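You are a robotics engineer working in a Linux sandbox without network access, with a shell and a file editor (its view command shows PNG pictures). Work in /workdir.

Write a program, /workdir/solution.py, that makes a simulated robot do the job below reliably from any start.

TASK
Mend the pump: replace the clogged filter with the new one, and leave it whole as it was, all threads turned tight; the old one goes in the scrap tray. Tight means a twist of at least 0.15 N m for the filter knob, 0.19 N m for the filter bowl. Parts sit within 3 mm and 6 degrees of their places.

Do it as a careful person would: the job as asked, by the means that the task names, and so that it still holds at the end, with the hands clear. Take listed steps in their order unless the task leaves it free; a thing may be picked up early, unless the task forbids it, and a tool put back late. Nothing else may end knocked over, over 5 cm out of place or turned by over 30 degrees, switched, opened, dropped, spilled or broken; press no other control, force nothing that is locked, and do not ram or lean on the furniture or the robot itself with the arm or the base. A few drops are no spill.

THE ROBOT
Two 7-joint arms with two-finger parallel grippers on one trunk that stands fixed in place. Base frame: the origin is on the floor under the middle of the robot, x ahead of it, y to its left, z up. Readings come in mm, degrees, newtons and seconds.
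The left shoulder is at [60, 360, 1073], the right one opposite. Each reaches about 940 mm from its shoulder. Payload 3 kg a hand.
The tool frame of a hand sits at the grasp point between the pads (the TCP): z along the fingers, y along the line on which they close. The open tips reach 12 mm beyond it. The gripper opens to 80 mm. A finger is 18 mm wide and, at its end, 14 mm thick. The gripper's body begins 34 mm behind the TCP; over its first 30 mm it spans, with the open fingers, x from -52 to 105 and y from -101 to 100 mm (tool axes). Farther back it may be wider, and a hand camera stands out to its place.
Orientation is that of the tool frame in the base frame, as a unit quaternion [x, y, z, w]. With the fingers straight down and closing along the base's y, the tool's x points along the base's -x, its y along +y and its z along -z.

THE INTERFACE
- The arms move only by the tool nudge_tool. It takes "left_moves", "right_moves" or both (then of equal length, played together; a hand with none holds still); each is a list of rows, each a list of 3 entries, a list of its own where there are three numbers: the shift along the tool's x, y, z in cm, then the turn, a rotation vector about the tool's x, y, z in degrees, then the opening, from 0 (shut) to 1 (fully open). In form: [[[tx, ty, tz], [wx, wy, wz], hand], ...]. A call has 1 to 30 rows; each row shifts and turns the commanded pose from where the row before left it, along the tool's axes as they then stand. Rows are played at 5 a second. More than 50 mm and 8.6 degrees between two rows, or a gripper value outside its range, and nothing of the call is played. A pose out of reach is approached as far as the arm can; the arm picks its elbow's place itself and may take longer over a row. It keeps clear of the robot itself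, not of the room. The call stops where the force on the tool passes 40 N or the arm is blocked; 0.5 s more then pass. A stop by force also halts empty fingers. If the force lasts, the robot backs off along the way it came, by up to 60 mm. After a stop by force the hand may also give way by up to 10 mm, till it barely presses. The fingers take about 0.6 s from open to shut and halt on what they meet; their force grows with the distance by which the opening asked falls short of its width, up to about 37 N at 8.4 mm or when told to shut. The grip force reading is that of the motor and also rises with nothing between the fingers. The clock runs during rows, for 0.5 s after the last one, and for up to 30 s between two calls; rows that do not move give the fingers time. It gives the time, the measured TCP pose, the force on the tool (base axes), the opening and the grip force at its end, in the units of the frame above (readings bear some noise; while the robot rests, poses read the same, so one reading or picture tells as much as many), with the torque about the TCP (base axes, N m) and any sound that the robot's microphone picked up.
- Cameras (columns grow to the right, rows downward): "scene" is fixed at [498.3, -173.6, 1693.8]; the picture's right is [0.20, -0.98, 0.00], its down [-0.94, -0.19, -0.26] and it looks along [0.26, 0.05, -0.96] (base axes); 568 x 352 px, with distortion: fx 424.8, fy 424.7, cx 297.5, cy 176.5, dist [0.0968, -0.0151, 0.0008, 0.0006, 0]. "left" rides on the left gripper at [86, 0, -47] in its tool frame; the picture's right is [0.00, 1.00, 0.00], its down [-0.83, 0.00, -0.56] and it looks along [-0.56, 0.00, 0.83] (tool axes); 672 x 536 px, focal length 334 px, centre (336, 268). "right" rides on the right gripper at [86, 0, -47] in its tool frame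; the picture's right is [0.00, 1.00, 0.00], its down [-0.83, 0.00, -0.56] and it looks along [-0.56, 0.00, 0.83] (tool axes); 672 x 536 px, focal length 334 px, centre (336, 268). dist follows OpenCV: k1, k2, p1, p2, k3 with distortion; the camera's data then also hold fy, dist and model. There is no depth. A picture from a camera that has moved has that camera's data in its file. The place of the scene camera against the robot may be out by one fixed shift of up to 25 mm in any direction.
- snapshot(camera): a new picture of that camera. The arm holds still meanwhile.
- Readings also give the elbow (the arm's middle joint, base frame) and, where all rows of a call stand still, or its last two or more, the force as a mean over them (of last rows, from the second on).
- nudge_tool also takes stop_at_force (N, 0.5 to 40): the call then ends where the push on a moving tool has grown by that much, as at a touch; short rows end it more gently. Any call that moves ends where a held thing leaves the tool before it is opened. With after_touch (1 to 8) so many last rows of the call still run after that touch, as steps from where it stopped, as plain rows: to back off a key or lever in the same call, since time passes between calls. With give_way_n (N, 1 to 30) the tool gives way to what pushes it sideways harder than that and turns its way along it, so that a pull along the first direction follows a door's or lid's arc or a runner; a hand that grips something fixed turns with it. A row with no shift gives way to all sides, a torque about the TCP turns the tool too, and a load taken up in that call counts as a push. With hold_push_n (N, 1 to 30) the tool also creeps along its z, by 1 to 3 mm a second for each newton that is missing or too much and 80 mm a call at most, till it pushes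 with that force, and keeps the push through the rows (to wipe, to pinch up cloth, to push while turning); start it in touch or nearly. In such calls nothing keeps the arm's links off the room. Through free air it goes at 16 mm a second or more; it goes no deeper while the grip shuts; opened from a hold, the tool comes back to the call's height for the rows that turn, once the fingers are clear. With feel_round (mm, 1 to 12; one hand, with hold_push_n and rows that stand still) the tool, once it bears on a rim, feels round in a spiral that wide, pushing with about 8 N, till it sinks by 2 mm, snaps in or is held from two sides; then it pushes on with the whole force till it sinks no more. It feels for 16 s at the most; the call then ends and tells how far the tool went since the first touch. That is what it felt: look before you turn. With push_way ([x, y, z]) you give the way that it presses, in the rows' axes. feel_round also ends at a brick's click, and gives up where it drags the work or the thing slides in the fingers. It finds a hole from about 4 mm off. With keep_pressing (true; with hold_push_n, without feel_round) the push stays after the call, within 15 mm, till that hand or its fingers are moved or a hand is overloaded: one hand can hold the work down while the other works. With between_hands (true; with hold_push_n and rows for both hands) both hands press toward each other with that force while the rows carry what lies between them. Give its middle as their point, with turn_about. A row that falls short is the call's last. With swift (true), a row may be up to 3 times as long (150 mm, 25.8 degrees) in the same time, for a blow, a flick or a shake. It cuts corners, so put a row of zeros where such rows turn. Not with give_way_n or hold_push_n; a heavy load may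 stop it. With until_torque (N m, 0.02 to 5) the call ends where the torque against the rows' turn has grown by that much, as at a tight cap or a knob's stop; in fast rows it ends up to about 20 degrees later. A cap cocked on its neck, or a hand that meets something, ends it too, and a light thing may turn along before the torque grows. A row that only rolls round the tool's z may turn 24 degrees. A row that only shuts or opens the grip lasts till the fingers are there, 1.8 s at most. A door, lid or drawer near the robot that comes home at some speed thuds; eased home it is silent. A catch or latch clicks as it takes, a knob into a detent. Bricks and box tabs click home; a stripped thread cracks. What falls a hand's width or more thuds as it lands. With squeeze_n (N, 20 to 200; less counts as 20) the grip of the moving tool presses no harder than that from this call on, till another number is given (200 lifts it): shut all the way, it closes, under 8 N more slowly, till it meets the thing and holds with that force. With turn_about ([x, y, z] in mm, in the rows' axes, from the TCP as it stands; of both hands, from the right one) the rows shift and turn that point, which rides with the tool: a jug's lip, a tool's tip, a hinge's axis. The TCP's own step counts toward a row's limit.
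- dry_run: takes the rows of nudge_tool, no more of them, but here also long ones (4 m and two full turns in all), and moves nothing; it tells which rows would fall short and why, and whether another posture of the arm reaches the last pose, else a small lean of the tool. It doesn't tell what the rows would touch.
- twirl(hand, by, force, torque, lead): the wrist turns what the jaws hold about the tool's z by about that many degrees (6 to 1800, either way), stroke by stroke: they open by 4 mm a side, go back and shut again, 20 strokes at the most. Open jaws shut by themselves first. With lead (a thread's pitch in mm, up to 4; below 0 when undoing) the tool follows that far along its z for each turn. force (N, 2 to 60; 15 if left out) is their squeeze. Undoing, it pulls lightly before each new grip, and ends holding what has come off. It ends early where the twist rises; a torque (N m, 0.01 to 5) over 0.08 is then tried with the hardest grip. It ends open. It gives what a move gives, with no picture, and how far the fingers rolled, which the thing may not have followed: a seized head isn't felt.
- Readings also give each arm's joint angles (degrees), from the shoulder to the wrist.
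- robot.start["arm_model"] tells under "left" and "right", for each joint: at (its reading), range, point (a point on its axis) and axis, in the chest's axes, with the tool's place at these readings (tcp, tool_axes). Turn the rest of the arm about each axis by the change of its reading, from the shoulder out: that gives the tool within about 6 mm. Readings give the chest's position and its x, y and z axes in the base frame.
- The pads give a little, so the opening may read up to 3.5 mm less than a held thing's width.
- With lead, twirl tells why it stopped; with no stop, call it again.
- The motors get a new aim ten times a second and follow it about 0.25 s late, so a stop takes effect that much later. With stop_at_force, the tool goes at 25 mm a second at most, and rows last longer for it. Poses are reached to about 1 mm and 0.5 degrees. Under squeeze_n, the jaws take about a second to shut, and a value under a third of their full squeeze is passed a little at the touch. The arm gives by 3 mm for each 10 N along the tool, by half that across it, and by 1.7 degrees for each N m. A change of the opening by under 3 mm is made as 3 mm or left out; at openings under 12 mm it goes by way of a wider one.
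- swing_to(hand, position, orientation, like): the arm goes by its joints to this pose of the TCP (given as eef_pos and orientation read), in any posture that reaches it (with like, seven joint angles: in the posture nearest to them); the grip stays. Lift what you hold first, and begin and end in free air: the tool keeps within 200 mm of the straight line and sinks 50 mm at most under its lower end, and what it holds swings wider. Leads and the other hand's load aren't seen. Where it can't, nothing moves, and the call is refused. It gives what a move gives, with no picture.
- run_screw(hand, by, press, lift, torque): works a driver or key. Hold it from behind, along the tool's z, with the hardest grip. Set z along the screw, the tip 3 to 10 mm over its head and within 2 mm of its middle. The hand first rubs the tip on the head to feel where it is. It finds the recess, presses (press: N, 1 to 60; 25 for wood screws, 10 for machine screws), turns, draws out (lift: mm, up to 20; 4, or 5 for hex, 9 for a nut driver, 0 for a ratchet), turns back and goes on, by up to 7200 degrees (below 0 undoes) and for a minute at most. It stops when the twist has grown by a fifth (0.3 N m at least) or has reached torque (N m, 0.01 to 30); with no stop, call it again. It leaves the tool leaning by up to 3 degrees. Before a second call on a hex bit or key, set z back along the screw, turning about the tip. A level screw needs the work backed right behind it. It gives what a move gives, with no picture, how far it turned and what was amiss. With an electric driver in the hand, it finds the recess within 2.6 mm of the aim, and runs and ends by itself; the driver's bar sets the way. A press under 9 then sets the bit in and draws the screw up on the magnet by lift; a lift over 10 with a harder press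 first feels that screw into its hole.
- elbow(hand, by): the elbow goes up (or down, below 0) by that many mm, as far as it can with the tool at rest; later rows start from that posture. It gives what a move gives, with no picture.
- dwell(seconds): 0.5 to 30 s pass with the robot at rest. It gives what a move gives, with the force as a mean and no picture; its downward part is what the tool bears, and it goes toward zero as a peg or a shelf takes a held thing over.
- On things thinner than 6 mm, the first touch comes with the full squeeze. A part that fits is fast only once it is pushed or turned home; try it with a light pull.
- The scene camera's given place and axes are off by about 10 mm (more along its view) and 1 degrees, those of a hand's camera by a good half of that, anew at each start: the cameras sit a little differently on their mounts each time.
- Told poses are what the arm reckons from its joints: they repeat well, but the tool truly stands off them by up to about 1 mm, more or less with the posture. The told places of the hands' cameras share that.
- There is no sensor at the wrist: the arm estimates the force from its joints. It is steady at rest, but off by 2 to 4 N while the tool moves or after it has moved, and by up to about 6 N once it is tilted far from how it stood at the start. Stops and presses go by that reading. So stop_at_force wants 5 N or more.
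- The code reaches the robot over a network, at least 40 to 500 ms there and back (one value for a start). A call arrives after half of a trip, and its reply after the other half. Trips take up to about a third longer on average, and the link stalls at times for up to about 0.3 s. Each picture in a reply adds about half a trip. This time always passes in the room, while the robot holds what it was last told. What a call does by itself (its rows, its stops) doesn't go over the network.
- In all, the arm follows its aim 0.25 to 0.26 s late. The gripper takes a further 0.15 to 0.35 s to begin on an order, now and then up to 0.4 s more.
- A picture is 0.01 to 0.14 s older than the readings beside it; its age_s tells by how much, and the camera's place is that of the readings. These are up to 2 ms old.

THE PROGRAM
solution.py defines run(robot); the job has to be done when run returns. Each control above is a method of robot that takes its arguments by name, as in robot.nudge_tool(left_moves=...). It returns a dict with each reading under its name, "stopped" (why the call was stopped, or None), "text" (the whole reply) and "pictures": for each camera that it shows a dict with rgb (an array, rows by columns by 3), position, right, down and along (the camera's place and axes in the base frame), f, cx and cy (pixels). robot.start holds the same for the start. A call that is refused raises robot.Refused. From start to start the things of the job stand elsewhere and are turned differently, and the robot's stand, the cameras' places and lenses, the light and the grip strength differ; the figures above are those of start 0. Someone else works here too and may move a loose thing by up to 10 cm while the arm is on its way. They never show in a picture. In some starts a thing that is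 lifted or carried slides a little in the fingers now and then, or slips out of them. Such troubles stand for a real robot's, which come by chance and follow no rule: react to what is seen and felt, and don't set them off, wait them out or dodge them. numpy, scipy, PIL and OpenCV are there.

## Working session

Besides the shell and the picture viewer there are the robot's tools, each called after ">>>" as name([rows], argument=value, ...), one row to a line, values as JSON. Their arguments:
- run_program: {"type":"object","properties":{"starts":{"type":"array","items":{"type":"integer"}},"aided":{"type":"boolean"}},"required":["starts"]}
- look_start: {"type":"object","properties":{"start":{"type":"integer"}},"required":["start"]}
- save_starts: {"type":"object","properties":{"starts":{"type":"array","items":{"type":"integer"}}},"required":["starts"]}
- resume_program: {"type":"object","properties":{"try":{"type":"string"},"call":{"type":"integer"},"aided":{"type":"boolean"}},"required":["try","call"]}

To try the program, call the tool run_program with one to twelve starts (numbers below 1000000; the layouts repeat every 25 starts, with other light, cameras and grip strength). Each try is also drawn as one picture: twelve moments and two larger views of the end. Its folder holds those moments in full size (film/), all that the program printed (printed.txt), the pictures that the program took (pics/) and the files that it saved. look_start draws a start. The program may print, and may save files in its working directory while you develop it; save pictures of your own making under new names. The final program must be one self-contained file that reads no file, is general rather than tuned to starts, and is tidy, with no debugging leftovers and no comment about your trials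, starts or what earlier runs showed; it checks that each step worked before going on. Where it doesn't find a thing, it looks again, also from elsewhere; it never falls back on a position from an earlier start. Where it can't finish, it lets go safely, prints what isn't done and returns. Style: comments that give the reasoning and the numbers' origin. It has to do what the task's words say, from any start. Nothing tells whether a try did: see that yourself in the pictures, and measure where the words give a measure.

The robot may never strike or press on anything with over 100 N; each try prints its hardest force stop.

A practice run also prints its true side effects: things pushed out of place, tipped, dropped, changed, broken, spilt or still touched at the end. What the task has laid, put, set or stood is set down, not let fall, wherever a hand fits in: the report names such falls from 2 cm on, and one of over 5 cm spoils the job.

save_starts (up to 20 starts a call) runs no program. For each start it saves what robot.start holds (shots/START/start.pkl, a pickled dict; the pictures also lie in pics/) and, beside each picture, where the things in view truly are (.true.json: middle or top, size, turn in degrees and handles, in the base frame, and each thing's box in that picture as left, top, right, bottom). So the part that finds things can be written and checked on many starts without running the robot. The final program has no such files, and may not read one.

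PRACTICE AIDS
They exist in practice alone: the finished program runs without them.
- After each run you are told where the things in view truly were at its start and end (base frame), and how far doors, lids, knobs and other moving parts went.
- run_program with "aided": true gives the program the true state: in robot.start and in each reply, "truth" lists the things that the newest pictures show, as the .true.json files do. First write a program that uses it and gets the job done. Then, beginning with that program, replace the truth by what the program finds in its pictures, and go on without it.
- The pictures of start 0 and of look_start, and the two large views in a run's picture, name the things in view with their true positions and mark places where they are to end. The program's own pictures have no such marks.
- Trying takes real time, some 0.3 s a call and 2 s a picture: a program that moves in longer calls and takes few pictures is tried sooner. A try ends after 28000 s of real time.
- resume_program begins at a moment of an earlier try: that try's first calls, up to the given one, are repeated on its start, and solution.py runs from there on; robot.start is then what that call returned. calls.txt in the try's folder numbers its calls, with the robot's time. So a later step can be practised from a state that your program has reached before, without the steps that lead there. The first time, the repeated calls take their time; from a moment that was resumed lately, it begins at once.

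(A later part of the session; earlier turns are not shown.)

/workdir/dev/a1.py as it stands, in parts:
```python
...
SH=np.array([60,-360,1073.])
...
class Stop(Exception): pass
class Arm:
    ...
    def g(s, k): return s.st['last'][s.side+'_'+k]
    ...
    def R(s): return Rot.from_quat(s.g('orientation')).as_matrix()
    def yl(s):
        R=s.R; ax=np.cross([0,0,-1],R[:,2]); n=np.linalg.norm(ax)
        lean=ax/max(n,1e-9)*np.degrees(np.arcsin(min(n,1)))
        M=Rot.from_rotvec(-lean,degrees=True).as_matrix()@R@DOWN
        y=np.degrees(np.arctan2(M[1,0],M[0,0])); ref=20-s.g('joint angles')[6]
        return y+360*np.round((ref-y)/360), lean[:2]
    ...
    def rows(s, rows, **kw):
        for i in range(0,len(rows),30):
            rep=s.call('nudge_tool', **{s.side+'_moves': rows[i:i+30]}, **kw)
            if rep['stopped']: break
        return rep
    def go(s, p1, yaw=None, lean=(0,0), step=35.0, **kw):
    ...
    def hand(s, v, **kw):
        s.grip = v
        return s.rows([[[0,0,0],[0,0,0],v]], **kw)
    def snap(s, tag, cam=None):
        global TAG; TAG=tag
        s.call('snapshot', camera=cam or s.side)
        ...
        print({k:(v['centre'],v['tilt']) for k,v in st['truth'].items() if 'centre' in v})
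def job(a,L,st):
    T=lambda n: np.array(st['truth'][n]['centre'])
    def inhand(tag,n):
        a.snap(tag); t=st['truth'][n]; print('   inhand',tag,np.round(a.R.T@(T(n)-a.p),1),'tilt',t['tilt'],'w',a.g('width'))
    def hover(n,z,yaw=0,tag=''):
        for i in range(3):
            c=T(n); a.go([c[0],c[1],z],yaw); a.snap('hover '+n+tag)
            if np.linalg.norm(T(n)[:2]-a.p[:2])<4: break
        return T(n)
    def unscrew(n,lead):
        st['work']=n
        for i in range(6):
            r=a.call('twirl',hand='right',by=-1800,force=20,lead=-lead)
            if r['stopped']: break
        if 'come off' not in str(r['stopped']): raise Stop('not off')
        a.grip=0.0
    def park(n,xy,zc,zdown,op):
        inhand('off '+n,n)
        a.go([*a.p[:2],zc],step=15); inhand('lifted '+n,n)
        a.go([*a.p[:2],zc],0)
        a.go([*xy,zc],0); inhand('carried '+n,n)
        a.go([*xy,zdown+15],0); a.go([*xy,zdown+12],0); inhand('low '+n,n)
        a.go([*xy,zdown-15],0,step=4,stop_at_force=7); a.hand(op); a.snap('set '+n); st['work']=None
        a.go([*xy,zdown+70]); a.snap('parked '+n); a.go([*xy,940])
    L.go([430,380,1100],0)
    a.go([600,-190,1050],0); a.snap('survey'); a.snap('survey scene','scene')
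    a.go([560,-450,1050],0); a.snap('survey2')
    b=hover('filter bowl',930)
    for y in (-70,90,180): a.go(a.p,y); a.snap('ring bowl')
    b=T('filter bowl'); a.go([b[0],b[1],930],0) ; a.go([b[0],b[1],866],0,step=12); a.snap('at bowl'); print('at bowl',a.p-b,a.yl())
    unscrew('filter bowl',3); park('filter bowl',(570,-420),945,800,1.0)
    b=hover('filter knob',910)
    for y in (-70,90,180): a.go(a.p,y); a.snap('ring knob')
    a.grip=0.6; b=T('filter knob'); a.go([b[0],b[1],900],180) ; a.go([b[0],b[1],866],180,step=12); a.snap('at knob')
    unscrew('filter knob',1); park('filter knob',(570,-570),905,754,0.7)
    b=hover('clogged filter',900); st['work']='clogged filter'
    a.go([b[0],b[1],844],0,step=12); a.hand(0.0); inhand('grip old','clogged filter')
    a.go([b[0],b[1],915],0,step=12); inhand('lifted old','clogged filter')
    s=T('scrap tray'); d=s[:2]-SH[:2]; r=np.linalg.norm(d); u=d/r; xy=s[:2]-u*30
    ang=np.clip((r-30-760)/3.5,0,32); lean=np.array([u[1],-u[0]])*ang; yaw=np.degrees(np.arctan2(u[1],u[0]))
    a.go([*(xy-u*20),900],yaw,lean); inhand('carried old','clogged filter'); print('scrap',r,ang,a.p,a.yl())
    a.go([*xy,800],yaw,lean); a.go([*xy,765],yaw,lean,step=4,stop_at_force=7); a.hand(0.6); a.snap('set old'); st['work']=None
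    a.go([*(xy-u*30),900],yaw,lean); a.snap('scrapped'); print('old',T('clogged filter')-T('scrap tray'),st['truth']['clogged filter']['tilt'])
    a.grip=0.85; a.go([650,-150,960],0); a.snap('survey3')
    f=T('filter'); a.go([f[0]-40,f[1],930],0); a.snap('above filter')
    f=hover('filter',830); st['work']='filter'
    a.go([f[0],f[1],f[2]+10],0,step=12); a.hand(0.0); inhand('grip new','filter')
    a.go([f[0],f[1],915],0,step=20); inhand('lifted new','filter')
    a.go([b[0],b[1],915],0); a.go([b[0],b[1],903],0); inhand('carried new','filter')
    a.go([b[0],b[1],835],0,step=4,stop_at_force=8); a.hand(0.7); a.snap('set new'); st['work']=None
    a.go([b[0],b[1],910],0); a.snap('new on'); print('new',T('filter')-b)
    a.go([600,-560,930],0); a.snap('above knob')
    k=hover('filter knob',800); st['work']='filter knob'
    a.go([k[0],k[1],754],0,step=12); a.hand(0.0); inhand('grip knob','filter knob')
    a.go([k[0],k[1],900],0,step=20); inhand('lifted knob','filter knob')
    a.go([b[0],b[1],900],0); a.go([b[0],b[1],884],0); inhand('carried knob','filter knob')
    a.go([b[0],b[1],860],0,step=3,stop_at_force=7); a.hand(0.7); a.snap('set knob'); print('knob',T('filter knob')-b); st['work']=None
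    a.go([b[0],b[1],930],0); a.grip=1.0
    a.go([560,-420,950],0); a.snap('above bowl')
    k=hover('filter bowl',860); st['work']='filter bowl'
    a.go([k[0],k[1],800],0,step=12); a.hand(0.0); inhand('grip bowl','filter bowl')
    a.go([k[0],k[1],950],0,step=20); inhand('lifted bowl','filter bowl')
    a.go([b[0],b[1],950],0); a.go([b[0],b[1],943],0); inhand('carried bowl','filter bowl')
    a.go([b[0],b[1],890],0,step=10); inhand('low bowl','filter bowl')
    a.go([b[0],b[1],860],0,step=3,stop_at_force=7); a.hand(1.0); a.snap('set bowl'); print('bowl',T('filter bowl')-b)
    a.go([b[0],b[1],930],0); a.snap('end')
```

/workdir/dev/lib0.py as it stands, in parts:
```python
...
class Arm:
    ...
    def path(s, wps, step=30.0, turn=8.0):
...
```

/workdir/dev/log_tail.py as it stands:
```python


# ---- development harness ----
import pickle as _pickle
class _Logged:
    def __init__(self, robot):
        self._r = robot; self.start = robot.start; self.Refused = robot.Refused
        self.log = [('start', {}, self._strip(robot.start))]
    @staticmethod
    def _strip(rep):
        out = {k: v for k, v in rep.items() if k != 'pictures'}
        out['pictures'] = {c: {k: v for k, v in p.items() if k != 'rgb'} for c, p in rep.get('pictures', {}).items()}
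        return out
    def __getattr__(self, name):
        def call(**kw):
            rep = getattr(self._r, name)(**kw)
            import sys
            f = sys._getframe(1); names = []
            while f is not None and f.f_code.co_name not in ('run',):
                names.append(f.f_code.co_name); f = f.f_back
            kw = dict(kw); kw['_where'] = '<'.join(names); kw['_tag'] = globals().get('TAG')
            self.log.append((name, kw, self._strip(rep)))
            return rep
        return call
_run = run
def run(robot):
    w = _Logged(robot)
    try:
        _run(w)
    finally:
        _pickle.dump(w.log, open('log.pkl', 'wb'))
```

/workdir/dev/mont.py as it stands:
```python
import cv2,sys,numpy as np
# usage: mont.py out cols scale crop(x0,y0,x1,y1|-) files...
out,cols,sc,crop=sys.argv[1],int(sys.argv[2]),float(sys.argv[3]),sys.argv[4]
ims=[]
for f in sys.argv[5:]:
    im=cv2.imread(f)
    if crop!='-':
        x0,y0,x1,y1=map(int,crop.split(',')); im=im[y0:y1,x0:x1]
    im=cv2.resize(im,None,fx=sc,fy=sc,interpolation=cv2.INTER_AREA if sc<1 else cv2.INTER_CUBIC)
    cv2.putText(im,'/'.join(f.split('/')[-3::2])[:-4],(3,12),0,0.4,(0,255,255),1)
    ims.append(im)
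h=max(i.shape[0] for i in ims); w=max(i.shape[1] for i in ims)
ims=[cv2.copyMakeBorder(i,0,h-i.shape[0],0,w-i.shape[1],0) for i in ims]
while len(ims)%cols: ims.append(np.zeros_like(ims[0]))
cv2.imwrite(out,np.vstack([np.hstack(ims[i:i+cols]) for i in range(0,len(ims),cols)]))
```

>>> run_program(starts=[3,9,15,1], aided=true)

```text
start 3: the program ran to its end; ended at 449 s after 131 calls; force stops 0; side effects: none; picture: runs/011_start3/film.png
truly, at the start (base frame, mm): vacuum therapy pump middle [832.0, -134.0, 802.0], turned -78.0 degrees; filter middle [774.0, -394.0, 764.0], turned -88.0 degrees; filter knob middle [840.0, -170.0, 861.0], turned -78.0 degrees; filter bowl middle [840.0, -170.0, 844.0], turned -78.0 degrees; clogged filter middle [840.0, -170.0, 834.0], turned -78.0 degrees; scrap top [773.0, 108.0, 744.0], turned -112.0 degrees
truly, at the end (base frame, mm): vacuum therapy pump middle [831.0, -136.0, 802.0], turned -79.0 degrees; filter middle [838.0, -171.0, 834.0], turned -88.0 degrees; filter knob middle [838.0, -171.0, 867.0], turned -108.0 degrees; filter bowl middle [838.0, -171.0, 850.0], turned 101.0 degrees; clogged filter middle [757.0, 97.0, 764.0], turned -46.0 degrees; scrap top [773.0, 108.0, 744.0], turned -112.0 degrees; leaflet middle [1075.0, -147.0, 873.0], turned -86.0 degrees; spares tray middle [827.0, -361.0, 746.0], turned -88.0 degrees; scrap tray middle [773.0, 108.0, 754.0], turned -112.0 degrees
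at bowl [ 0.4  0.4 22.5] (np.float64(0.22918281247557198), array([-0.22895264, -0.11504927]))
   at bowl twirl 86.1 [ 839.7 -169.2  876.1] fingers rolled: -751.0 | strokes: 6 | stopped: it has come off its thread and is still held
   inhand off filter bowl [-0.7 -0.4 22.1] tilt 0 w 54.1
   inhand lifted filter bowl [-0.4  0.3 22.2] tilt 0 w 54.1
   inhand carried filter bowl [ 0.1  0.9 21.8] tilt 0 w 54.1
   inhand low filter bowl [-0.4  0.1 22.1] tilt 1 w 54.1
   at knob twirl 193.5 [ 838.5 -170.6  869.8] fingers rolled: -751.0 | strokes: 6
   at knob twirl 269.5 [ 838.3 -171.1  871.3] fingers rolled: -890.0 | strokes: 6
   at knob twirl 328.9 [ 838.2 -170.2  878.3] fingers rolled: -720.0 | strokes: 5 | stopped: it has come off its thread and is still held
   inhand off filter knob [-0.6  0.6  5.3] tilt 1 w 26.4
   inhand lifted filter knob [-0.8  0.3  4.8] tilt 1 w 26.1
   inhand carried filter knob [ 0.3 -0.2  5.9] tilt 1 w 26.1
   inhand low filter knob [ 0.3 -0.1  5. ] tilt 1 w 26.1
   inhand grip old [-0.8 -0.7 10. ] tilt 0 w 33.3
   inhand lifted old [ 0.1 -0.  10.5] tilt 0 w 33.3
   inhand carried old [ 0.5 -0.1 10.7] tilt 18 w 33.3
scrap 852.8733786442159 17.963822469775973 [731.6  81.5 900.3] (np.float64(33.19834816475263), array([ 10.0717597, -15.2533874]))
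old [-16. -11.  10.] 0
   inhand grip new [-0.3 -0.6  9.5] tilt 1 w 34.0
   inhand lifted new [ 0.4 -0.4  9.4] tilt 0 w 34.0
   inhand carried new [ 0.3 -0.8 10.8] tilt 1 w 34.0
new [0. 0. 0.]
   inhand grip knob [-0.7 -0.   5.1] tilt 0 w 26.1
   inhand lifted knob [-0.2 -0.3  5.7] tilt 0 w 26.1
   inhand carried knob [-0.8 -0.3  4.8] tilt 1 w 26.1
knob [ 0.  0. 33.]
   inhand grip bowl [-0.5  0.4 22.6] tilt 0 w 54.1
   inhand lifted bowl [-0.2 -0.5 23.1] tilt 1 w 54.1
   inhand carried bowl [-0.4 -0.  24.4] tilt 0 w 54.1
   inhand low bowl [-1.4  0.4 23.4] tilt 0 w 54.1
bowl [ 0.  0. 16.]

start 9: the program ran to its end; ended at 101 s after 28 calls; force stops 0; side effects: none; picture: runs/011_start9/film.png
truly, at the start (base frame, mm): vacuum therapy pump middle [735.0, -146.0, 802.0], turned -80.0 degrees; filter middle [747.0, -383.0, 764.0], turned -107.0 degrees; filter knob middle [741.0, -182.0, 861.0], turned -80.0 degrees; filter bowl middle [741.0, -182.0, 844.0], turned -80.0 degrees; clogged filter middle [741.0, -182.0, 834.0], turned -80.0 degrees; scrap top [828.0, 104.0, 744.0], turned -69.0 degrees; scrap tray middle [828.0, 104.0, 754.0], turned -69.0 degrees
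truly, at the end (base frame, mm): vacuum therapy pump middle [735.0, -147.0, 802.0], turned -80.0 degrees; filter middle [747.0, -383.0, 764.0], turned -107.0 degrees; filter knob middle [741.0, -182.0, 861.0], turned -80.0 degrees; filter bowl middle [741.0, -182.0, 850.0], turned -28.0 degrees; clogged filter middle [741.0, -182.0, 834.0], turned -80.0 degrees; scrap top [828.0, 104.0, 744.0], turned -69.0 degrees; spares tray middle [808.0, -370.0, 746.0], turned -107.0 degrees; ribbed pale wheel middle [800.0, -630.0, 750.0], turned 9.0 degrees
at bowl [ 0.3  0.1 21.9] (np.float64(-0.22918281247557193), array([0.11482021, 0.11436184]))
   at bowl twirl 83.8 [ 740.6 -183.4  876.8] fingers rolled: -771.0 | strokes: 6 | stopped: it has come off its thread and is still held
   inhand off filter bowl [ 0.2  0.1 22.8] tilt 0 w 54.0
   off filter bowl nudge_tool 86.1 [ 740.3 -182.6  932.8] stopped in row 5 (right hand): the held thing left the tool; the commanded pose is now the measured one
STOP off filter bowl lost [ 740.3 -182.6  932.8]
{'vacuum therapy pump': ([735.0, -147.0, 802.0], 0), 'filter': ([747.0, -383.0, 764.0], 0), 'filter knob': ([741.0, -182.0, 861.0], 0), 'filter bowl': ([741.0, -182.0, 850.0], 0), 'clogged filter': ([741.0, -182.0, 834.0], 0), 'scrap tray': ([828.0, 104.0, 754.0], 0), 'spares tray': ([808.0, -370.0, 746.0], 0), 'ribbed pale wheel': ([800.0, -630.0, 750.0], 0), 'leaflet': ([1058.0, -232.0, 873.0], 0)}

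start 15: the program ran to its end; ended at 416 s after 133 calls; force stops 0; side effects: none; picture: runs/011_start15/film.png
truly, at the start (base frame, mm): vacuum therapy pump middle [656.0, -222.0, 802.0], turned -121.0 degrees; filter middle [750.0, -498.0, 764.0], turned -101.0 degrees; filter knob middle [637.0, -253.0, 861.0], turned -121.0 degrees; filter bowl middle [637.0, -253.0, 844.0], turned -121.0 degrees; clogged filter middle [637.0, -253.0, 834.0], turned -121.0 degrees; scrap top [838.0, -17.0, 744.0], turned -95.0 degrees
truly, at the end (base frame, mm): vacuum therapy pump middle [655.0, -222.0, 802.0], turned -121.0 degrees; filter middle [637.0, -253.0, 834.0], turned -104.0 degrees; filter knob middle [637.0, -253.0, 867.0], turned 66.0 degrees; filter bowl middle [637.0, -253.0, 850.0], turned 59.0 degrees; clogged filter middle [820.0, -26.0, 764.0], turned -98.0 degrees; scrap top [838.0, -17.0, 744.0], turned -95.0 degrees; spares tray middle [810.0, -479.0, 746.0], turned -101.0 degrees; scrap tray middle [838.0, -17.0, 754.0], turned -95.0 degrees
at bowl [-0.4 -0.1 22.1] (np.float64(0.22918281247557193), array([-0.00068754,  0.34377227]))
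   at bowl twirl 84.7 [ 637.  -252.1  878. ] fingers rolled: -771.0 | strokes: 6 | stopped: it has come off its thread and is still held
   inhand off filter bowl [ 0.1 -0.2 24. ] tilt 0 w 54.5
   inhand lifted filter bowl [ 0.3 -0.4 23.9] tilt 1 w 54.5
   inhand carried filter bowl [-0.3 -1.  23.3] tilt 1 w 54.5
   inhand low filter bowl [ 0.3 -0.3 23.5] tilt 1 w 54.5
   at knob twirl 192.5 [ 636.8 -252.6  869. ] fingers rolled: -950.0 | strokes: 6
   at knob twirl 266.7 [ 636.9 -252.3  871.8] fingers rolled: -900.0 | strokes: 6
   at knob twirl 298.1 [ 636.6 -252.4  877.3] fingers rolled: -370.0 | strokes: 3 | stopped: it has come off its thread and is still held
   inhand off filter knob [-0.8 -0.3  4.3] tilt 1 w 27.1
   inhand lifted filter knob [-0.5 -0.2  5. ] tilt 1 w 26.9
   inhand carried filter knob [ 0.2 -0.4  5.3] tilt 1 w 26.9
   inhand low filter knob [-0.2  0.2  5.8] tilt 1 w 26.9
   inhand grip old [0.  0.2 9.5] tilt 0 w 33.8
   inhand lifted old [-0.4  0.5  8.1] tilt 1 w 33.8
   inhand carried old [-0.3 -0.2 10.2] tilt 17 w 33.8
scrap 850.2546677319684 17.215619351990977 [792.8 -37.2 902.6] (np.float64(23.711613342161424), array([  7.14897744, -16.1338147 ]))
old [-18.  -9.  10.] 0
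MOVED above filter filter [750.0, -498.0, 764.0] -101.0 -> [808.0, -498.0, 764.0] -103.0 0
MOVED hover filter filter [808.0, -498.0, 764.0] -103.0 -> [816.0, -498.0, 764.0] -102.0 0
   inhand grip new [ 0.2 -0.4  9.2] tilt 0 w 32.9
   inhand lifted new [0.6 0.4 8.8] tilt 1 w 32.9
   inhand carried new [ 0.4 -0.1  9.5] tilt 1 w 32.9
new [0. 0. 0.]
   inhand grip knob [-0.   0.1  6.1] tilt 0 w 26.9
   inhand lifted knob [0.  0.1 6.1] tilt 0 w 26.9
   inhand carried knob [-0.1 -0.6  6.9] tilt 0 w 26.9
knob [ 0.  0. 33.]
   inhand grip bowl [-0.   0.3 21.5] tilt 0 w 54.5
   inhand lifted bowl [-0.2 -0.  22. ] tilt 1 w 54.5
   inhand carried bowl [ 0.1 -0.1 22.2] tilt 1 w 54.5
   inhand low bowl [ 0.3  0.3 21.7] tilt 0 w 54.5
bowl [ 0.  0. 16.]

start 1: the program ran to its end; ended at 351 s after 76 calls; force stops 0; side effects: none; picture: runs/011_start1/film.png
truly, at the start (base frame, mm): vacuum therapy pump middle [720.0, -186.0, 802.0], turned -106.0 degrees; filter middle [816.0, -446.0, 764.0], turned -103.0 degrees; filter knob middle [710.0, -221.0, 861.0], turned -106.0 degrees; filter bowl middle [710.0, -221.0, 844.0], turned -106.0 degrees; clogged filter middle [710.0, -221.0, 834.0], turned -106.0 degrees; scrap top [842.0, 23.0, 744.0], turned -89.0 degrees; scrap tray middle [842.0, 23.0, 754.0], turned -89.0 degrees
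truly, at the end (base frame, mm): vacuum therapy pump middle [711.0, -189.0, 802.0], turned -102.0 degrees; filter middle [816.0, -446.0, 764.0], turned -103.0 degrees; filter knob middle [571.0, -570.0, 747.0], turned 72.0 degrees; filter bowl middle [574.0, -420.0, 777.0], turned -123.0 degrees; clogged filter middle [704.0, -225.0, 834.0], turned -103.0 degrees; scrap top [842.0, 23.0, 744.0], turned -89.0 degrees; spares tray middle [876.0, -429.0, 746.0], turned -103.0 degrees
at bowl [-0.1  0.1 21.9] (np.float64(2.192897077318635e-19), array([0.22918212, 0.34377319]))
MOVED at bowl vacuum therapy pump [720.0, -186.0, 802.0] -106.0 -> [711.0, -189.0, 802.0] -101.0 0
MOVED at bowl filter knob [710.0, -221.0, 861.0] -106.0 -> [704.0, -225.0, 861.0] -101.0 0
MOVED at bowl clogged filter [710.0, -221.0, 834.0] -106.0 -> [704.0, -225.0, 834.0] -101.0 0
   at bowl twirl 107.3 [ 703.7 -228.5  879.1] fingers rolled: -871.0 | strokes: 8 | stopped: it has come off its thread and is still held
   inhand off filter bowl [-3.4 -0.7 24.1] tilt 0 w 53.9
   inhand lifted filter bowl [-3.3 -0.7 24.3] tilt 1 w 53.9
   inhand carried filter bowl [-4.1 -0.4 24.7] tilt 1 w 53.9
   inhand low filter bowl [-4.2 -0.3 24.3] tilt 1 w 53.9
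   at knob twirl 200.1 [ 702.9 -224.5  867.7] fingers rolled: -771.0 | strokes: 6
   at knob twirl 262.3 [ 703.2 -224.4  869.7] fingers rolled: -720.0 | strokes: 5
   at knob twirl 321.3 [ 703.5 -224.3  877.1] fingers rolled: -720.0 | strokes: 5 | stopped: it has come off its thread and is still held
   inhand off filter knob [-0.8  0.   4.1] tilt 1 w 26.4
   inhand lifted filter knob [-0.7  0.4  4.6] tilt 1 w 26.2
   inhand carried filter knob [-0.4  0.1  4.4] tilt 1 w 26.2
   inhand low filter knob [-0.4  0.2  4.4] tilt 1 w 26.2
   inhand grip old [ 0.5 -0.2 10.5] tilt 0 w 33.4
   grip old nudge_tool 343.4 [ 702.9 -223.8  907.6] stopped in row 6 (right hand): the held thing left the tool; the commanded pose is now the measured one
STOP grip old lost [ 702.9 -223.8  907.6]
{'vacuum therapy pump': ([711.0, -189.0, 802.0], 0), 'filter': ([816.0, -446.0, 764.0], 0), 'filter knob': ([571.0, -570.0, 747.0], 0), 'filter bowl': ([574.0, -420.0, 777.0], 0), 'clogged filter': ([704.0, -225.0, 834.0], 0), 'scrap tray': ([842.0, 23.0, 754.0], 0), 'spares tray': ([876.0, -429.0, 746.0], 0), 'leaflet': ([1134.0, -262.0, 873.0], 0), 'ribbed pale wheel': ([850.0, -680.0, 750.0], 0)}
```

```bash
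cd /workdir && ls runs/011_start1 && cat > dev/logs.py <<'EOF'
import pickle,glob,cv2,numpy as np,os
from scipy.spatial.transform import Rotation as Rot
def load(run):
    """snapshots of a try: list of dict(tag, where, cam, pic(meta), file, p, R, width, truth)"""
    log=pickle.load(open(f'{run}/log.pkl','rb'))
    files=sorted(f for f in glob.glob(f'{run}/pics/*.png') if not os.path.basename(f).startswith('000_'))
    files.sort(key=lambda f:int(os.path.basename(f).split('_')[0]))
    out=[];last=log[0][2];k=0
    for i,(name,kw,rep) in enumerate(log):
        if 'clock' in rep: last=rep
        if name=='snapshot':
            cam=kw['camera']; side='left' if cam=='left' else 'right'
            out.append(dict(i=i,tag=kw.get('_tag'),where=kw.get('_where'),cam=cam,pic=rep['pictures'][cam],file=files[k],p=np.array(last[side+'_eef_pos']),R=Rot.from_quat(last[side+'_orientation']).as_matrix(),width=last[side+'_width'],truth={t['name']:t for t in rep.get('truth') or []},run=run)); k+=1
    assert k==len(files),(k,len(files))
    return log,out
def rgb(s): return cv2.imread(s['file'])[:,:,::-1].copy()
EOF
python3 - <<'EOF'
import sys; sys.path.insert(0,'dev')
from logs import *
log,S=load('runs/011_start1')
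for n,k,r in log[12:22]:
    print(n,r.get('clock'),r.get('right_eef_pos'),r.get('right_wrist_force'),r.get('right_torque'),r.get('right_joint angles'),r.get('right_grasp_force'),[(t['centre'],t['yaw']) for t in r.get('truth',[]) if t['name']=='filter bowl'])
print([(s['tag'],s['file'][-13:-10]) for s in S])
EOF
ls runs/011_start1/film
```

```text
calls.txt
film
film.png
log.pkl
pics
printed.txt
solution.py
snapshot None None None None None None [([710.0, -221.0, 844.0], -106.0)]
nudge_tool 14.9 [709.8, -221.3, 929.7] [-0.4, -0.5, 0.7] [0.11, -0.05, 0.0] [-17.0, 33.4, 33.6, 99.1, -21.9, 54.0, -155.0] 0.1 [([710.0, -221.0, 844.0], -106.0)]
snapshot None None None None None None [([710.0, -221.0, 844.0], -106.0)]
nudge_tool 17.6 [709.5, -220.8, 930.3] [-0.3, 1.0, 0.5] [-0.01, 0.09, -0.06] [9.6, 28.6, 2.9, 100.0, -2.0, 51.2, 13.9] 0.1 [([710.0, -221.0, 844.0], -106.0)]
nudge_tool 19.3 [709.9, -220.9, 865.9] [0.1, -0.5, 1.5] [0.03, 0.04, 0.12] [9.3, 34.8, 3.0, 100.1, -1.9, 45.5, 13.1] 0.0 [([710.0, -221.0, 844.0], -106.0)]
snapshot None None None None None None [([710.0, -221.0, 844.0], -106.0)]
twirl 107.3 [703.7, -228.5, 879.1] [0.5, -0.7, -0.4] [0.18, 0.05, -0.05] [-4.8, 33.9, 18.2, 101.5, -13.2, 47.6, -71.0] 17.8 [([704.0, -225.0, 855.0], -32.0)]
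snapshot None None None None None None [([704.0, -225.0, 855.0], -32.0)]
nudge_tool 108.9 [703.3, -228.3, 945.3] [0.4, -0.6, -0.4] [0.03, 0.11, 0.05] [-5.8, 27.6, 19.6, 101.0, -11.2, 53.3, -72.1] 35.8 [([704.0, -225.0, 921.0], -32.0)]
snapshot None None None None None None [([704.0, -225.0, 921.0], -32.0)]
[('survey', '003'), ('survey scene', '004'), ('survey2', '006'), ('hover filter bowl', '008'), ('ring bowl', '011'), ('ring bowl', '013'), ('ring bowl', '015'), ('at bowl', '019'), ('off filter bowl', '022'), ('lifted filter bowl', '024'), ('carried filter bowl', '027'), ('low filter bowl', '031'), ('set filter bowl', '034'), ('parked filter bowl', '036'), ('hover filter knob', '040'), ('ring knob', '042'), ('ring knob', '045'), ('ring knob', '047'), ('at knob', '050'), ('off filter knob', '057'), ('lifted filter knob', '059'), ('carried filter knob', '062'), ('low filter knob', '065'), ('set filter knob', '068'), ('parked filter knob', '070'), ('hover clogged filter', '074'), ('grip old', '077'), ('lost', '080'), ('lost survey', '083'), ('lost scene', '084'), ('lost survey2', '086')]
00_0s.png
01_5s.png
02_11s.png
03_107s.png
04_114s.png
05_120s.png
06_127s.png
07_200s.png
08_262s.png
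09_339s.png
10_349s.png
11_351s.png
```

```bash
cd /workdir && python3 - <<'EOF'
s=open('dev/a1.py').read()
i=s.index("    L.go([430,380,1100],0)")
s=s[:i]+'''    b=T('filter bowl'); st['work']='filter bowl'
    a.go([b[0],b[1],960],0); a.go([b[0],b[1],930],0); a.go([b[0],b[1],866],0,step=12); a.hand(0.0)
    out=[]
    for i in range(10):
        r=a.rows([[[0,0,0],[0,0,-2.0],0.0]]); out.append((a.g('torque')[2],st['truth']['filter bowl']['yaw'],st['truth']['vacuum therapy pump']['yaw']))
    print(out, a.g('grasp_force'))
    for i in range(5):
        r=a.call('twirl',hand='right',by=-100,force=20,lead=-3)
        print(a.p,a.yl()[0],T('filter bowl'),st['truth']['filter bowl']['yaw'],T('vacuum therapy pump'),st['truth']['vacuum therapy pump']['yaw'])
'''
open('dev/a2.py','w').write(s)
EOF
cat dev/a2.py dev/log_tail.py > solution.py
```

```text
(no output)
```

>>> run_program(starts=[1,26,7], aided=true)

```text
start 1: the program ran to its end; ended at 87 s after 19 calls; force stops 0; side effects: none; picture: runs/012_start1/film.png
truly, at the start (base frame, mm): vacuum therapy pump middle [720.0, -186.0, 802.0], turned -106.0 degrees; filter middle [816.0, -446.0, 764.0], turned -103.0 degrees; filter knob middle [710.0, -221.0, 861.0], turned -106.0 degrees; filter bowl middle [710.0, -221.0, 844.0], turned -106.0 degrees; clogged filter middle [710.0, -221.0, 834.0], turned -106.0 degrees; scrap top [842.0, 23.0, 744.0], turned -89.0 degrees; scrap tray middle [842.0, 23.0, 754.0], turned -89.0 degrees
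truly, at the end (base frame, mm): vacuum therapy pump middle [719.0, -186.0, 802.0], turned -105.0 degrees; filter middle [816.0, -446.0, 764.0], turned -103.0 degrees; filter knob middle [710.0, -221.0, 861.0], turned -105.0 degrees; filter bowl middle [710.0, -221.0, 848.0], turned 55.0 degrees; clogged filter middle [710.0, -221.0, 834.0], turned -106.0 degrees; scrap top [842.0, 23.0, 744.0], turned -89.0 degrees; spares tray middle [876.0, -429.0, 746.0], turned -103.0 degrees; scrap tray middle [842.0, 23.0, 754.0], turned -89.0 degrees; leaflet middle [1134.0, -262.0, 873.0], turned -89.0 degrees
[(-0.27, -104.0, -106.0), (-0.34, -102.0, -106.0), (-0.3, -100.0, -106.0), (-0.36, -98.0, -105.0), (-0.32, -96.0, -105.0), (-0.34, -94.0, -105.0), (-0.27, -92.0, -105.0), (-0.22, -90.0, -105.0), (-0.15, -88.0, -105.0), (-0.15, -86.0, -105.0)] 35.8
   None twirl 21.1 [ 709.7 -221.2  866.4] fingers rolled: -100.0 | strokes: 2
[ 709.7 -221.2  866.4] 119.99854443834528 [ 710. -221.  845.] 15.0 [ 719. -186.  802.] -105.0
   None twirl 28.9 [ 709.8 -220.8  867.1] fingers rolled: -100.0 | strokes: 2
[ 709.8 -220.8  867.1] 219.87809583361903 [ 710. -221.  845.] 115.0 [ 719. -186.  802.] -106.0
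   None twirl 50.7 [ 709.4 -221.2  868. ] fingers rolled: -100.0 | strokes: 2
[ 709.4 -221.2  868. ] 199.92303319679493 [ 710. -221.  846.] -145.0 [ 719. -186.  802.] -105.0
   None twirl 72.8 [ 709.4 -220.9  868.6] fingers rolled: -100.0 | strokes: 3
[ 709.4 -220.9  868.6] 179.77081718752441 [ 710. -221.  847.] -45.0 [ 719. -186.  802.] -105.0
   None twirl 87.4 [ 709.3 -221.3  869.2] fingers rolled: -100.0 | strokes: 2
[ 709.3 -221.3  869.2] 219.87809583361906 [ 710. -221.  848.] 55.0 [ 719. -186.  802.] -105.0

start 26: the program ran to its end; ended at 94 s after 19 calls; force stops 0; side effects: none; picture: runs/012_start26/film.png
truly, at the start (base frame, mm): vacuum therapy pump middle [720.0, -186.0, 802.0], turned -106.0 degrees; filter middle [816.0, -446.0, 764.0], turned -103.0 degrees; filter knob middle [710.0, -221.0, 861.0], turned -106.0 degrees; filter bowl middle [710.0, -221.0, 844.0], turned -106.0 degrees; clogged filter middle [710.0, -221.0, 834.0], turned -106.0 degrees; scrap top [842.0, 23.0, 744.0], turned -89.0 degrees; spares tray middle [876.0, -429.0, 746.0], turned -103.0 degrees
truly, at the end (base frame, mm): vacuum therapy pump middle [720.0, -186.0, 802.0], turned -106.0 degrees; filter middle [816.0, -446.0, 764.0], turned -103.0 degrees; filter knob middle [710.0, -221.0, 861.0], turned -106.0 degrees; filter bowl middle [710.0, -221.0, 848.0], turned 55.0 degrees; clogged filter middle [710.0, -221.0, 834.0], turned -106.0 degrees; scrap top [842.0, 23.0, 744.0], turned -89.0 degrees; spares tray middle [876.0, -429.0, 746.0], turned -103.0 degrees; scrap tray middle [842.0, 23.0, 754.0], turned -89.0 degrees; leaflet middle [1134.0, -262.0, 873.0], turned -89.0 degrees
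[(-0.38, -104.0, -106.0), (-0.31, -102.0, -106.0), (-0.19, -100.0, -106.0), (-0.18, -98.0, -106.0), (-0.18, -96.0, -106.0), (-0.37, -94.0, -106.0), (-0.14, -92.0, -106.0), (-0.21, -90.0, -106.0), (-0.09, -88.0, -106.0), (-0.11, -86.0, -106.0)] 42.1
   None twirl 24.6 [ 709.6 -220.8  866.5] fingers rolled: -100.0 | strokes: 2
[ 709.6 -220.8  866.5] 120.25435790800832 [ 710. -221.  845.] 15.0 [ 720. -186.  802.] -106.0
   None twirl 32.8 [ 709.6 -221.3  867.3] fingers rolled: -100.0 | strokes: 2
[ 709.6 -221.3  867.3] 220.24033158567056 [ 710. -221.  845.] 115.0 [ 720. -186.  802.] -106.0
   None twirl 55.4 [ 709.8 -221.1  867.5] fingers rolled: -100.0 | strokes: 2
[ 709.8 -221.1  867.5] 200.28158629222557 [ 710. -221.  846.] -145.0 [ 720. -186.  802.] -106.0
   None twirl 78.5 [ 709.4 -221.1  868.9] fingers rolled: -100.0 | strokes: 3
[ 709.4 -221.1  868.9] 180.57295302055414 [ 710. -221.  847.] -44.0 [ 720. -186.  802.] -106.0
   None twirl 93.5 [ 710.1 -220.7  869.9] fingers rolled: -100.0 | strokes: 2
[ 710.1 -220.7  869.9] 220.38743161496026 [ 710. -221.  848.] 55.0 [ 720. -186.  802.] -106.0

start 7: the program ran to its end; ended at 94 s after 19 calls; force stops 0; side effects: none; picture: runs/012_start7/film.png
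truly, at the start (base frame, mm): vacuum therapy pump middle [739.0, -127.0, 802.0], turned -38.0 degrees; filter middle [737.0, -385.0, 764.0], turned -115.0 degrees; filter knob middle [767.0, -149.0, 861.0], turned -38.0 degrees; filter bowl middle [767.0, -149.0, 844.0], turned -38.0 degrees; clogged filter middle [767.0, -149.0, 834.0], turned -38.0 degrees; scrap top [785.0, 83.0, 744.0], turned -96.0 degrees; scrap tray middle [785.0, 83.0, 754.0], turned -96.0 degrees; spares tray middle [799.0, -381.0, 746.0], turned -115.0 degrees
truly, at the end (base frame, mm): vacuum therapy pump middle [739.0, -127.0, 802.0], turned -38.0 degrees; filter middle [737.0, -385.0, 764.0], turned -115.0 degrees; filter knob middle [768.0, -149.0, 861.0], turned -38.0 degrees; filter bowl middle [768.0, -149.0, 848.0], turned 121.0 degrees; clogged filter middle [768.0, -149.0, 834.0], turned -38.0 degrees; scrap top [785.0, 83.0, 744.0], turned -96.0 degrees; scrap tray middle [785.0, 83.0, 754.0], turned -96.0 degrees; spares tray middle [799.0, -381.0, 746.0], turned -115.0 degrees; leaflet middle [1074.0, -113.0, 873.0], turned -92.0 degrees
[(-0.28, -36.0, -38.0), (-0.32, -34.0, -38.0), (-0.33, -32.0, -38.0), (-0.31, -30.0, -38.0), (-0.29, -28.0, -38.0), (-0.18, -26.0, -38.0), (-0.18, -24.0, -38.0), (-0.14, -22.0, -38.0), (-0.09, -20.0, -38.0), (-0.15, -18.0, -38.0)] 32.1
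   None twirl 25.4 [ 767.9 -150.   867.8] fingers rolled: -100.0 | strokes: 2
[ 767.9 -150.   867.8] 119.74279952029475 [ 767. -149.  845.] 82.0 [ 739. -127.  802.] -38.0
   None twirl 33.8 [ 768.1 -149.9  868.3] fingers rolled: -100.0 | strokes: 2
[ 768.1 -149.9  868.3] 219.77033022771087 [ 767. -149.  845.] -178.0 [ 739. -127.  802.] -38.0
   None twirl 56.3 [ 767.7 -149.9  868.7] fingers rolled: -100.0 | strokes: 2
[ 767.7 -149.9  868.7] 199.92303319679493 [ 767. -149.  846.] -78.0 [ 739. -127.  802.] -38.0
   None twirl 78.9 [ 768.  -149.9  870.2] fingers rolled: -100.0 | strokes: 3
[ 768.  -149.9  870.2] 180.11459152082898 [ 768. -149.  847.] 22.0 [ 739. -127.  802.] -38.0
   None twirl 93.5 [ 767.8 -149.8  870.7] fingers rolled: -100.0 | strokes: 2
[ 767.8 -149.8  870.7] 219.62362377100334 [ 768. -149.  848.] 121.0 [ 739. -127.  802.] -38.0
```

```bash
cd /workdir && python3 - <<'EOF'
s=open('dev/a1.py').read()
s=s[:s.index("def job(")]
s+='''
def job(a,L,st):
    T=lambda n: np.array(st['truth'][n]['centre'])
    TT=lambda n: (st['truth'][n]['centre'],st['truth'][n]['yaw'],st['truth'][n]['tilt'])
    def inhand(tag,n,pic=True):
        if pic: a.snap(tag)
        t=st['truth'][n]; o=a.R.T@(T(n)-a.p)
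        if tag.startswith('grip'): st['o']=o
        elif np.linalg.norm(o-st['o'])>2 or (t['tilt']>2 and 'old' not in tag): print('   SLID',tag,np.round(st['o'],1),np.round(o,1),'tilt',t['tilt'],'w',a.g('width'))
    def hover(n,dz,yaw=0):
        for i in range(4):
            c=T(n); a.go([c[0],c[1],c[2]+dz],yaw); a.snap('hover '+n)
            if np.linalg.norm(T(n)[:2]-a.p[:2])<3: break
        return T(n)
    def roll(deg,pitch,g,per=20,**kw):
        n=int(np.ceil(abs(deg)/per)); return a.rows([[[0,0,pitch*deg/360/n/10],[0,0,deg/n],g]]*n,**kw)
    def strokes(n,total,pitch,op,dz):
        left=total; c=T(n)[:2]; fm=[]
        while abs(left)>1:
            d=float(np.clip(left,-270,270)); y0=-60 if d<0 else 210
            if abs(a.yl()[0]-y0)>10:
                a.hand(op); a.go(a.p,y0); a.go([*c,a.p[2]],y0)
            a.hand(0.0); roll(d,pitch,0.0); left-=d; fm.append(round(float(np.linalg.norm(a.g('wrist_force'))),1))
        print('strokes',n,TT(n),TT('vacuum therapy pump'),fm,st['last']['clock'])
    def unscrew(n,total,pitch,op,dz):
        st['work']=n; b=T(n); a.grip=op
        a.go([b[0],b[1],b[2]+dz+40],-60); a.go([b[0],b[1],b[2]+dz],-60,step=12); a.snap('at '+n)
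        strokes(n,-total,pitch,op,dz)
        p=a.p; r=a.go(p+[0,0,12],step=3,stop_at_force=7); print('pull',n,a.p-p,a.g('wrist_force'),TT(n))
        if r['stopped']: raise Stop('not off')
        inhand('grip '+n,n)
    def tighten(n,total,pitch,op,dz,tq):
        strokes(n,total,pitch,op,dz)
        a.hand(op); a.go(a.p,200); a.hand(0.0)
        r=roll(200,pitch,0.0,per=4,until_torque=tq); out=[(round(a.yl()[0]),a.g('torque')[2],st['truth'][n]['yaw'])]
        for i in range(6): roll(2,0,0.0); out.append((a.g('torque')[2],st['truth'][n]['yaw']))
        print('tight',n,out,TT(n),TT('vacuum therapy pump')); a.hand(op); st['work']=None
    def pick(n,dz,op):
        a.grip=op; st['work']=None
        c=hover(n,dz+55); st['work']=n
        a.go([c[0],c[1],c[2]+dz],0,step=12); a.hand(0.0); inhand('grip '+n,n)
    def retry(n,dz,op,f,held=False):
        for i in range(4):
            try:
                if not held: pick(n,dz,op)
                return f()
            except Stop as e:
                if str(e)!='lost': raise
                st['lost']=False; p=a.p; a.call('dwell',seconds=2); a.snap('lost '+n); a.hand(1.0)
                a.go([p[0],p[1],max(p[2],950)]); a.go([p[0]-40,p[1],950],0); a.snap('lost above '+n)
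                print('LOST',n,'at',p,'now',TT(n)); held=False
                if st['truth'][n]['tilt']>5: raise Stop('tipped')
    def park(n,xy,zc,zdown,op):
        a.go([*a.p[:2],zc],step=15); inhand('lifted '+n,n)
        a.go([*a.p[:2],zc],0)
        a.go([*xy,zc],0); inhand('carried '+n,n,False)
        a.go([*xy,zdown+15],0); a.go([*xy,zdown+12],0); inhand('low '+n,n)
        a.go([*xy,zdown-15],0,step=4,stop_at_force=7); a.hand(op); st['work']=None
        a.go([*xy,zdown+70]); a.snap('parked '+n); a.go([*xy,940])
    def fit(n,zc,zlow,zend):
        b=T('vacuum therapy pump'); y=np.radians(st['truth']['vacuum therapy pump']['yaw']); b=st['axis']
        a.go([*a.p[:2],zc],0,step=20); inhand('lifted '+n,n,False)
        a.go([b[0],b[1],zc],0); a.go([b[0],b[1],zc-7],0); inhand('carried '+n,n)
        a.go([b[0],b[1],zlow],0,step=10)
        a.go([b[0],b[1],zend],0,step=3,stop_at_force=7); print('fit',n,TT(n))
    L.go([430,380,1100],0)
    a.go([600,-190,1050],0); a.snap('survey'); a.snap('survey scene','scene')
    a.go([560,-450,1050],0); a.snap('survey2')
    b=hover('filter bowl',86)
    for y in (180,90,-70): a.go(a.p,y); a.snap('ring bowl')
    unscrew('filter bowl',810,3,0.9,20)
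    retry('filter bowl',20,1.0,lambda: park('filter bowl',(570,-420),945,800,1.0),True)
    b=hover('filter knob',49)
    for y in (180,90,-70): a.go(a.p,y); a.snap('ring knob')
    unscrew('filter knob',2300,1,0.55,5)
    retry('filter knob',6,0.7,lambda: park('filter knob',(570,-570),905,754,0.7),True)
    st['axis']=T('clogged filter')
    def scrap():
        a.go([*a.p[:2],915],0,step=12); inhand('lifted old','clogged filter')
        s=T('scrap tray'); d=s[:2]-SH[:2]; r=np.linalg.norm(d); u=d/r; xy=s[:2]-u*30
        ang=np.clip((r-30-760)/3.5,0,32); lean=np.array([u[1],-u[0]])*ang; yaw=np.degrees(np.arctan2(u[1],u[0]))
        a.go([*(xy-u*20),900],yaw,lean); inhand('carried old','clogged filter')
        a.go([*xy,800],yaw,lean); a.go([*xy,765],yaw,lean,step=4,stop_at_force=7); a.hand(0.6); st['work']=None
        a.go([*(xy-u*30),900],yaw,lean); a.snap('scrapped')
    retry('clogged filter',10,0.7,scrap)
    a.grip=0.85; a.go([650,-150,960],0); a.snap('survey3')
    f=T('filter'); a.go([f[0]-40,f[1],930],0); a.snap('above filter')
    retry('filter',10,0.85,lambda: fit('filter',915,900,835)); a.hand(0.7); st['work']=None
    a.go([*a.p[:2],910],0); a.snap('new on')
    a.go([600,-560,930],0); a.snap('above knob')
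    retry('filter knob',6,0.7,lambda: fit('filter knob',900,882,860))
    tighten('filter knob',2070,1,0.55,5,0.25)
    a.go([*a.p[:2],930]); a.grip=1.0
    a.go([560,-420,950],0); a.snap('above bowl')
    retry('filter bowl',20,1.0,lambda: fit('filter bowl',950,882,860))
    tighten('filter bowl',640,3,0.9,20,0.3)
    a.go([*a.p[:2],930]); a.snap('end')
'''
open('dev/a3.py','w').write(s)
EOF
cat dev/a3.py dev/log_tail.py > solution.py
```

```text
(no output)
```

>>> run_program(starts=[1,9], aided=true)

```text
start 1: the program ran to its end; ended at 392 s after 249 calls; force stops 0; side effects: none; picture: runs/013_start1/film.png
truly, at the start (base frame, mm): vacuum therapy pump middle [720.0, -186.0, 802.0], turned -106.0 degrees; filter middle [816.0, -446.0, 764.0], turned -103.0 degrees; filter knob middle [710.0, -221.0, 861.0], turned -106.0 degrees; filter bowl middle [710.0, -221.0, 844.0], turned -106.0 degrees; clogged filter middle [710.0, -221.0, 834.0], turned -106.0 degrees; scrap top [842.0, 23.0, 744.0], turned -89.0 degrees; scrap tray middle [842.0, 23.0, 754.0], turned -89.0 degrees
truly, at the end (base frame, mm): vacuum therapy pump middle [719.0, -189.0, 802.0], turned -106.0 degrees; filter middle [710.0, -224.0, 834.0], turned -111.0 degrees; filter knob middle [750.0, -214.0, 812.0], turned -82.0 degrees; filter bowl middle [709.0, -223.0, 844.0], turned 133.0 degrees; clogged filter middle [829.0, 15.0, 764.0], turned -79.0 degrees; scrap top [842.0, 23.0, 744.0], turned -89.0 degrees; spares tray middle [876.0, -429.0, 746.0], turned -103.0 degrees; scrap tray middle [842.0, 23.0, 754.0], turned -89.0 degrees; leaflet middle [1134.0, -262.0, 873.0], turned -89.0 degrees
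strokes filter bowl ([711.0, -222.0, 850.0], -16.0, 1) ([720.0, -187.0, 802.0], -106.0, 0) [1.9, 2.8, 1.1] 44.1
pull filter bowl [-0.1  0.4 12.4] [-0.4, 0.0, 0.6] ([711.0, -221.0, 862.0], -16.0, 1)
strokes filter knob ([710.0, -222.0, 868.0], 31.0, 1) ([720.0, -188.0, 802.0], -105.0, 0) [2.7, 2.4, 1.0, 3.6, 4.1, 1.9, 4.7, 1.9, 6.8] 157.0
pull filter knob [ 0.4  2.4 12.8] [-0.3, -1.8, 0.8] ([711.0, -219.0, 881.0], 31.0, 1)
fit filter ([711.0, -222.0, 834.0], -109.0, 0)
fit filter knob ([712.0, -222.0, 871.0], -34.0, 1)
strokes filter knob ([750.0, -214.0, 812.0], -85.0, 169) ([720.0, -189.0, 802.0], -106.0, 0) [2.5, 5.8, 7.6, 6.1, 9.7, 6.5, 9.6, 4.9] 306.0
tight filter knob [(0, 0.0, -85.0), (0.1, -85.0), (0.1, -85.0), (0.04, -85.0), (0.06, -85.0), (0.12, -85.0), (0.12, -85.0)] ([750.0, -214.0, 812.0], -85.0, 169) ([720.0, -189.0, 802.0], -106.0, 0)
fit filter bowl ([710.0, -223.0, 850.0], 134.0, 0)
strokes filter bowl ([710.0, -223.0, 844.0], -148.0, 0) ([719.0, -189.0, 802.0], -106.0, 0) [6.8, 5.4, 5.2] 376.5
   carried filter bowl nudge_tool 385.6 [ 709.4 -223.4  862.2] stopped in row 18 (right hand): the torque grew by the amount asked; the commanded pose is now the measured one
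tight filter bowl [(130, -0.27, 142.0), (0.32, 142.0), (0.39, 140.0), (0.35, 138.0), (0.48, 136.0), (0.31, 134.0), (0.85, 133.0)] ([709.0, -223.0, 844.0], 133.0, 0) ([719.0, -189.0, 802.0], -106.0, 0)

start 9: the program ran to its end; ended at 469 s after 250 calls; force stops 0; side effects: none; picture: runs/013_start9/film.png
truly, at the start (base frame, mm): vacuum therapy pump middle [735.0, -146.0, 802.0], turned -80.0 degrees; filter middle [747.0, -383.0, 764.0], turned -107.0 degrees; filter knob middle [741.0, -182.0, 861.0], turned -80.0 degrees; filter bowl middle [741.0, -182.0, 844.0], turned -80.0 degrees; clogged filter middle [741.0, -182.0, 834.0], turned -80.0 degrees; scrap top [828.0, 104.0, 744.0], turned -69.0 degrees; scrap tray middle [828.0, 104.0, 754.0], turned -69.0 degrees
truly, at the end (base frame, mm): vacuum therapy pump middle [738.0, -151.0, 802.0], turned -79.0 degrees; filter middle [745.0, -186.0, 834.0], turned 44.0 degrees; filter knob middle [744.0, -186.0, 863.0], turned 156.0 degrees; filter bowl middle [744.0, -186.0, 844.0], turned 161.0 degrees; clogged filter middle [816.0, 96.0, 764.0], turned -51.0 degrees; scrap top [828.0, 104.0, 744.0], turned -69.0 degrees; spares tray middle [808.0, -370.0, 746.0], turned -107.0 degrees; leaflet middle [1058.0, -232.0, 873.0], turned -88.0 degrees; scrap tray middle [828.0, 104.0, 754.0], turned -69.0 degrees
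strokes filter bowl ([740.0, -182.0, 850.0], 11.0, 0) ([734.0, -147.0, 802.0], -81.0, 0) [3.9, 4.7, 1.3] 52.4
pull filter bowl [ 0.4  0.7 12.9] [0.9, 0.1, -0.8] ([741.0, -181.0, 863.0], 11.0, 0)
strokes filter knob ([742.0, -185.0, 869.0], 61.0, 0) ([736.0, -150.0, 802.0], -80.0, 0) [3.1, 5.0, 6.5, 5.2, 3.2, 3.6, 4.5, 5.7, 10.6] 183.9
pull filter knob [-2.1  6.4 12.4] [1.9, -0.7, -1.3] ([740.0, -178.0, 881.0], 61.0, 2)
   SLID carried filter knob [-3.7  0.5  8.8] [-2.8  0.3  8.3] tilt 3 w 27.1
fit filter ([743.0, -185.0, 869.0], -108.0, 0)
fit filter knob ([742.0, -185.0, 867.0], -26.0, 0)
strokes filter knob ([742.0, -186.0, 863.0], 155.0, 0) ([736.0, -150.0, 802.0], -80.0, 0) [6.4, 4.1, 3.4, 3.2, 3.9, 6.0, 2.7, 4.7] 367.7
tight filter knob [(0, -0.05, 155.0), (-0.03, 155.0), (0.0, 155.0), (0.1, 155.0), (0.04, 155.0), (-0.08, 155.0), (-0.05, 155.0)] ([742.0, -186.0, 863.0], 155.0, 0) ([736.0, -150.0, 802.0], -80.0, 0)
fit filter bowl ([745.0, -185.0, 850.0], 161.0, 2)
strokes filter bowl ([744.0, -186.0, 844.0], -120.0, 0) ([738.0, -151.0, 802.0], -79.0, 0) [4.5, 3.4, 4.9] 449.2
   carried filter bowl nudge_tool 459.2 [ 745.5 -187.2  863.4] stopped in row 18 (right hand): the torque grew by the amount asked; the commanded pose is now the measured one
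tight filter bowl [(133, 0.04, 171.0), (0.43, 170.0), (0.41, 168.0), (0.47, 166.0), (0.44, 164.0), (0.45, 162.0), (0.7, 161.0)] ([744.0, -186.0, 844.0], 161.0, 0) ([738.0, -151.0, 802.0], -79.0, 0)
```

```bash
cd /workdir && cat > dev/pick.py <<'EOF'
import sys; sys.path.insert(0,'/workdir/dev')
from logs import *
# usage: pick.py tag1,tag2 run...
tags=sys.argv[1].split(',')
for r in sys.argv[2:]:
    S=load(r)[1]
    for t in tags:
        k=0
        if '#' in t: t,k=t.split('#'); k=int(k)
        m=[s['file'] for s in S if s['tag']==t]
        if len(m)>k: print(m[k])
EOF
python3 dev/mont.py /tmp/m.png 4 0.72 - $(python3 dev/pick.py "survey,hover filter bowl,ring bowl#1,hover filter knob" runs/011_start3 runs/011_start15 runs/013_start1 runs/013_start9)
```

```text
(no output)
```

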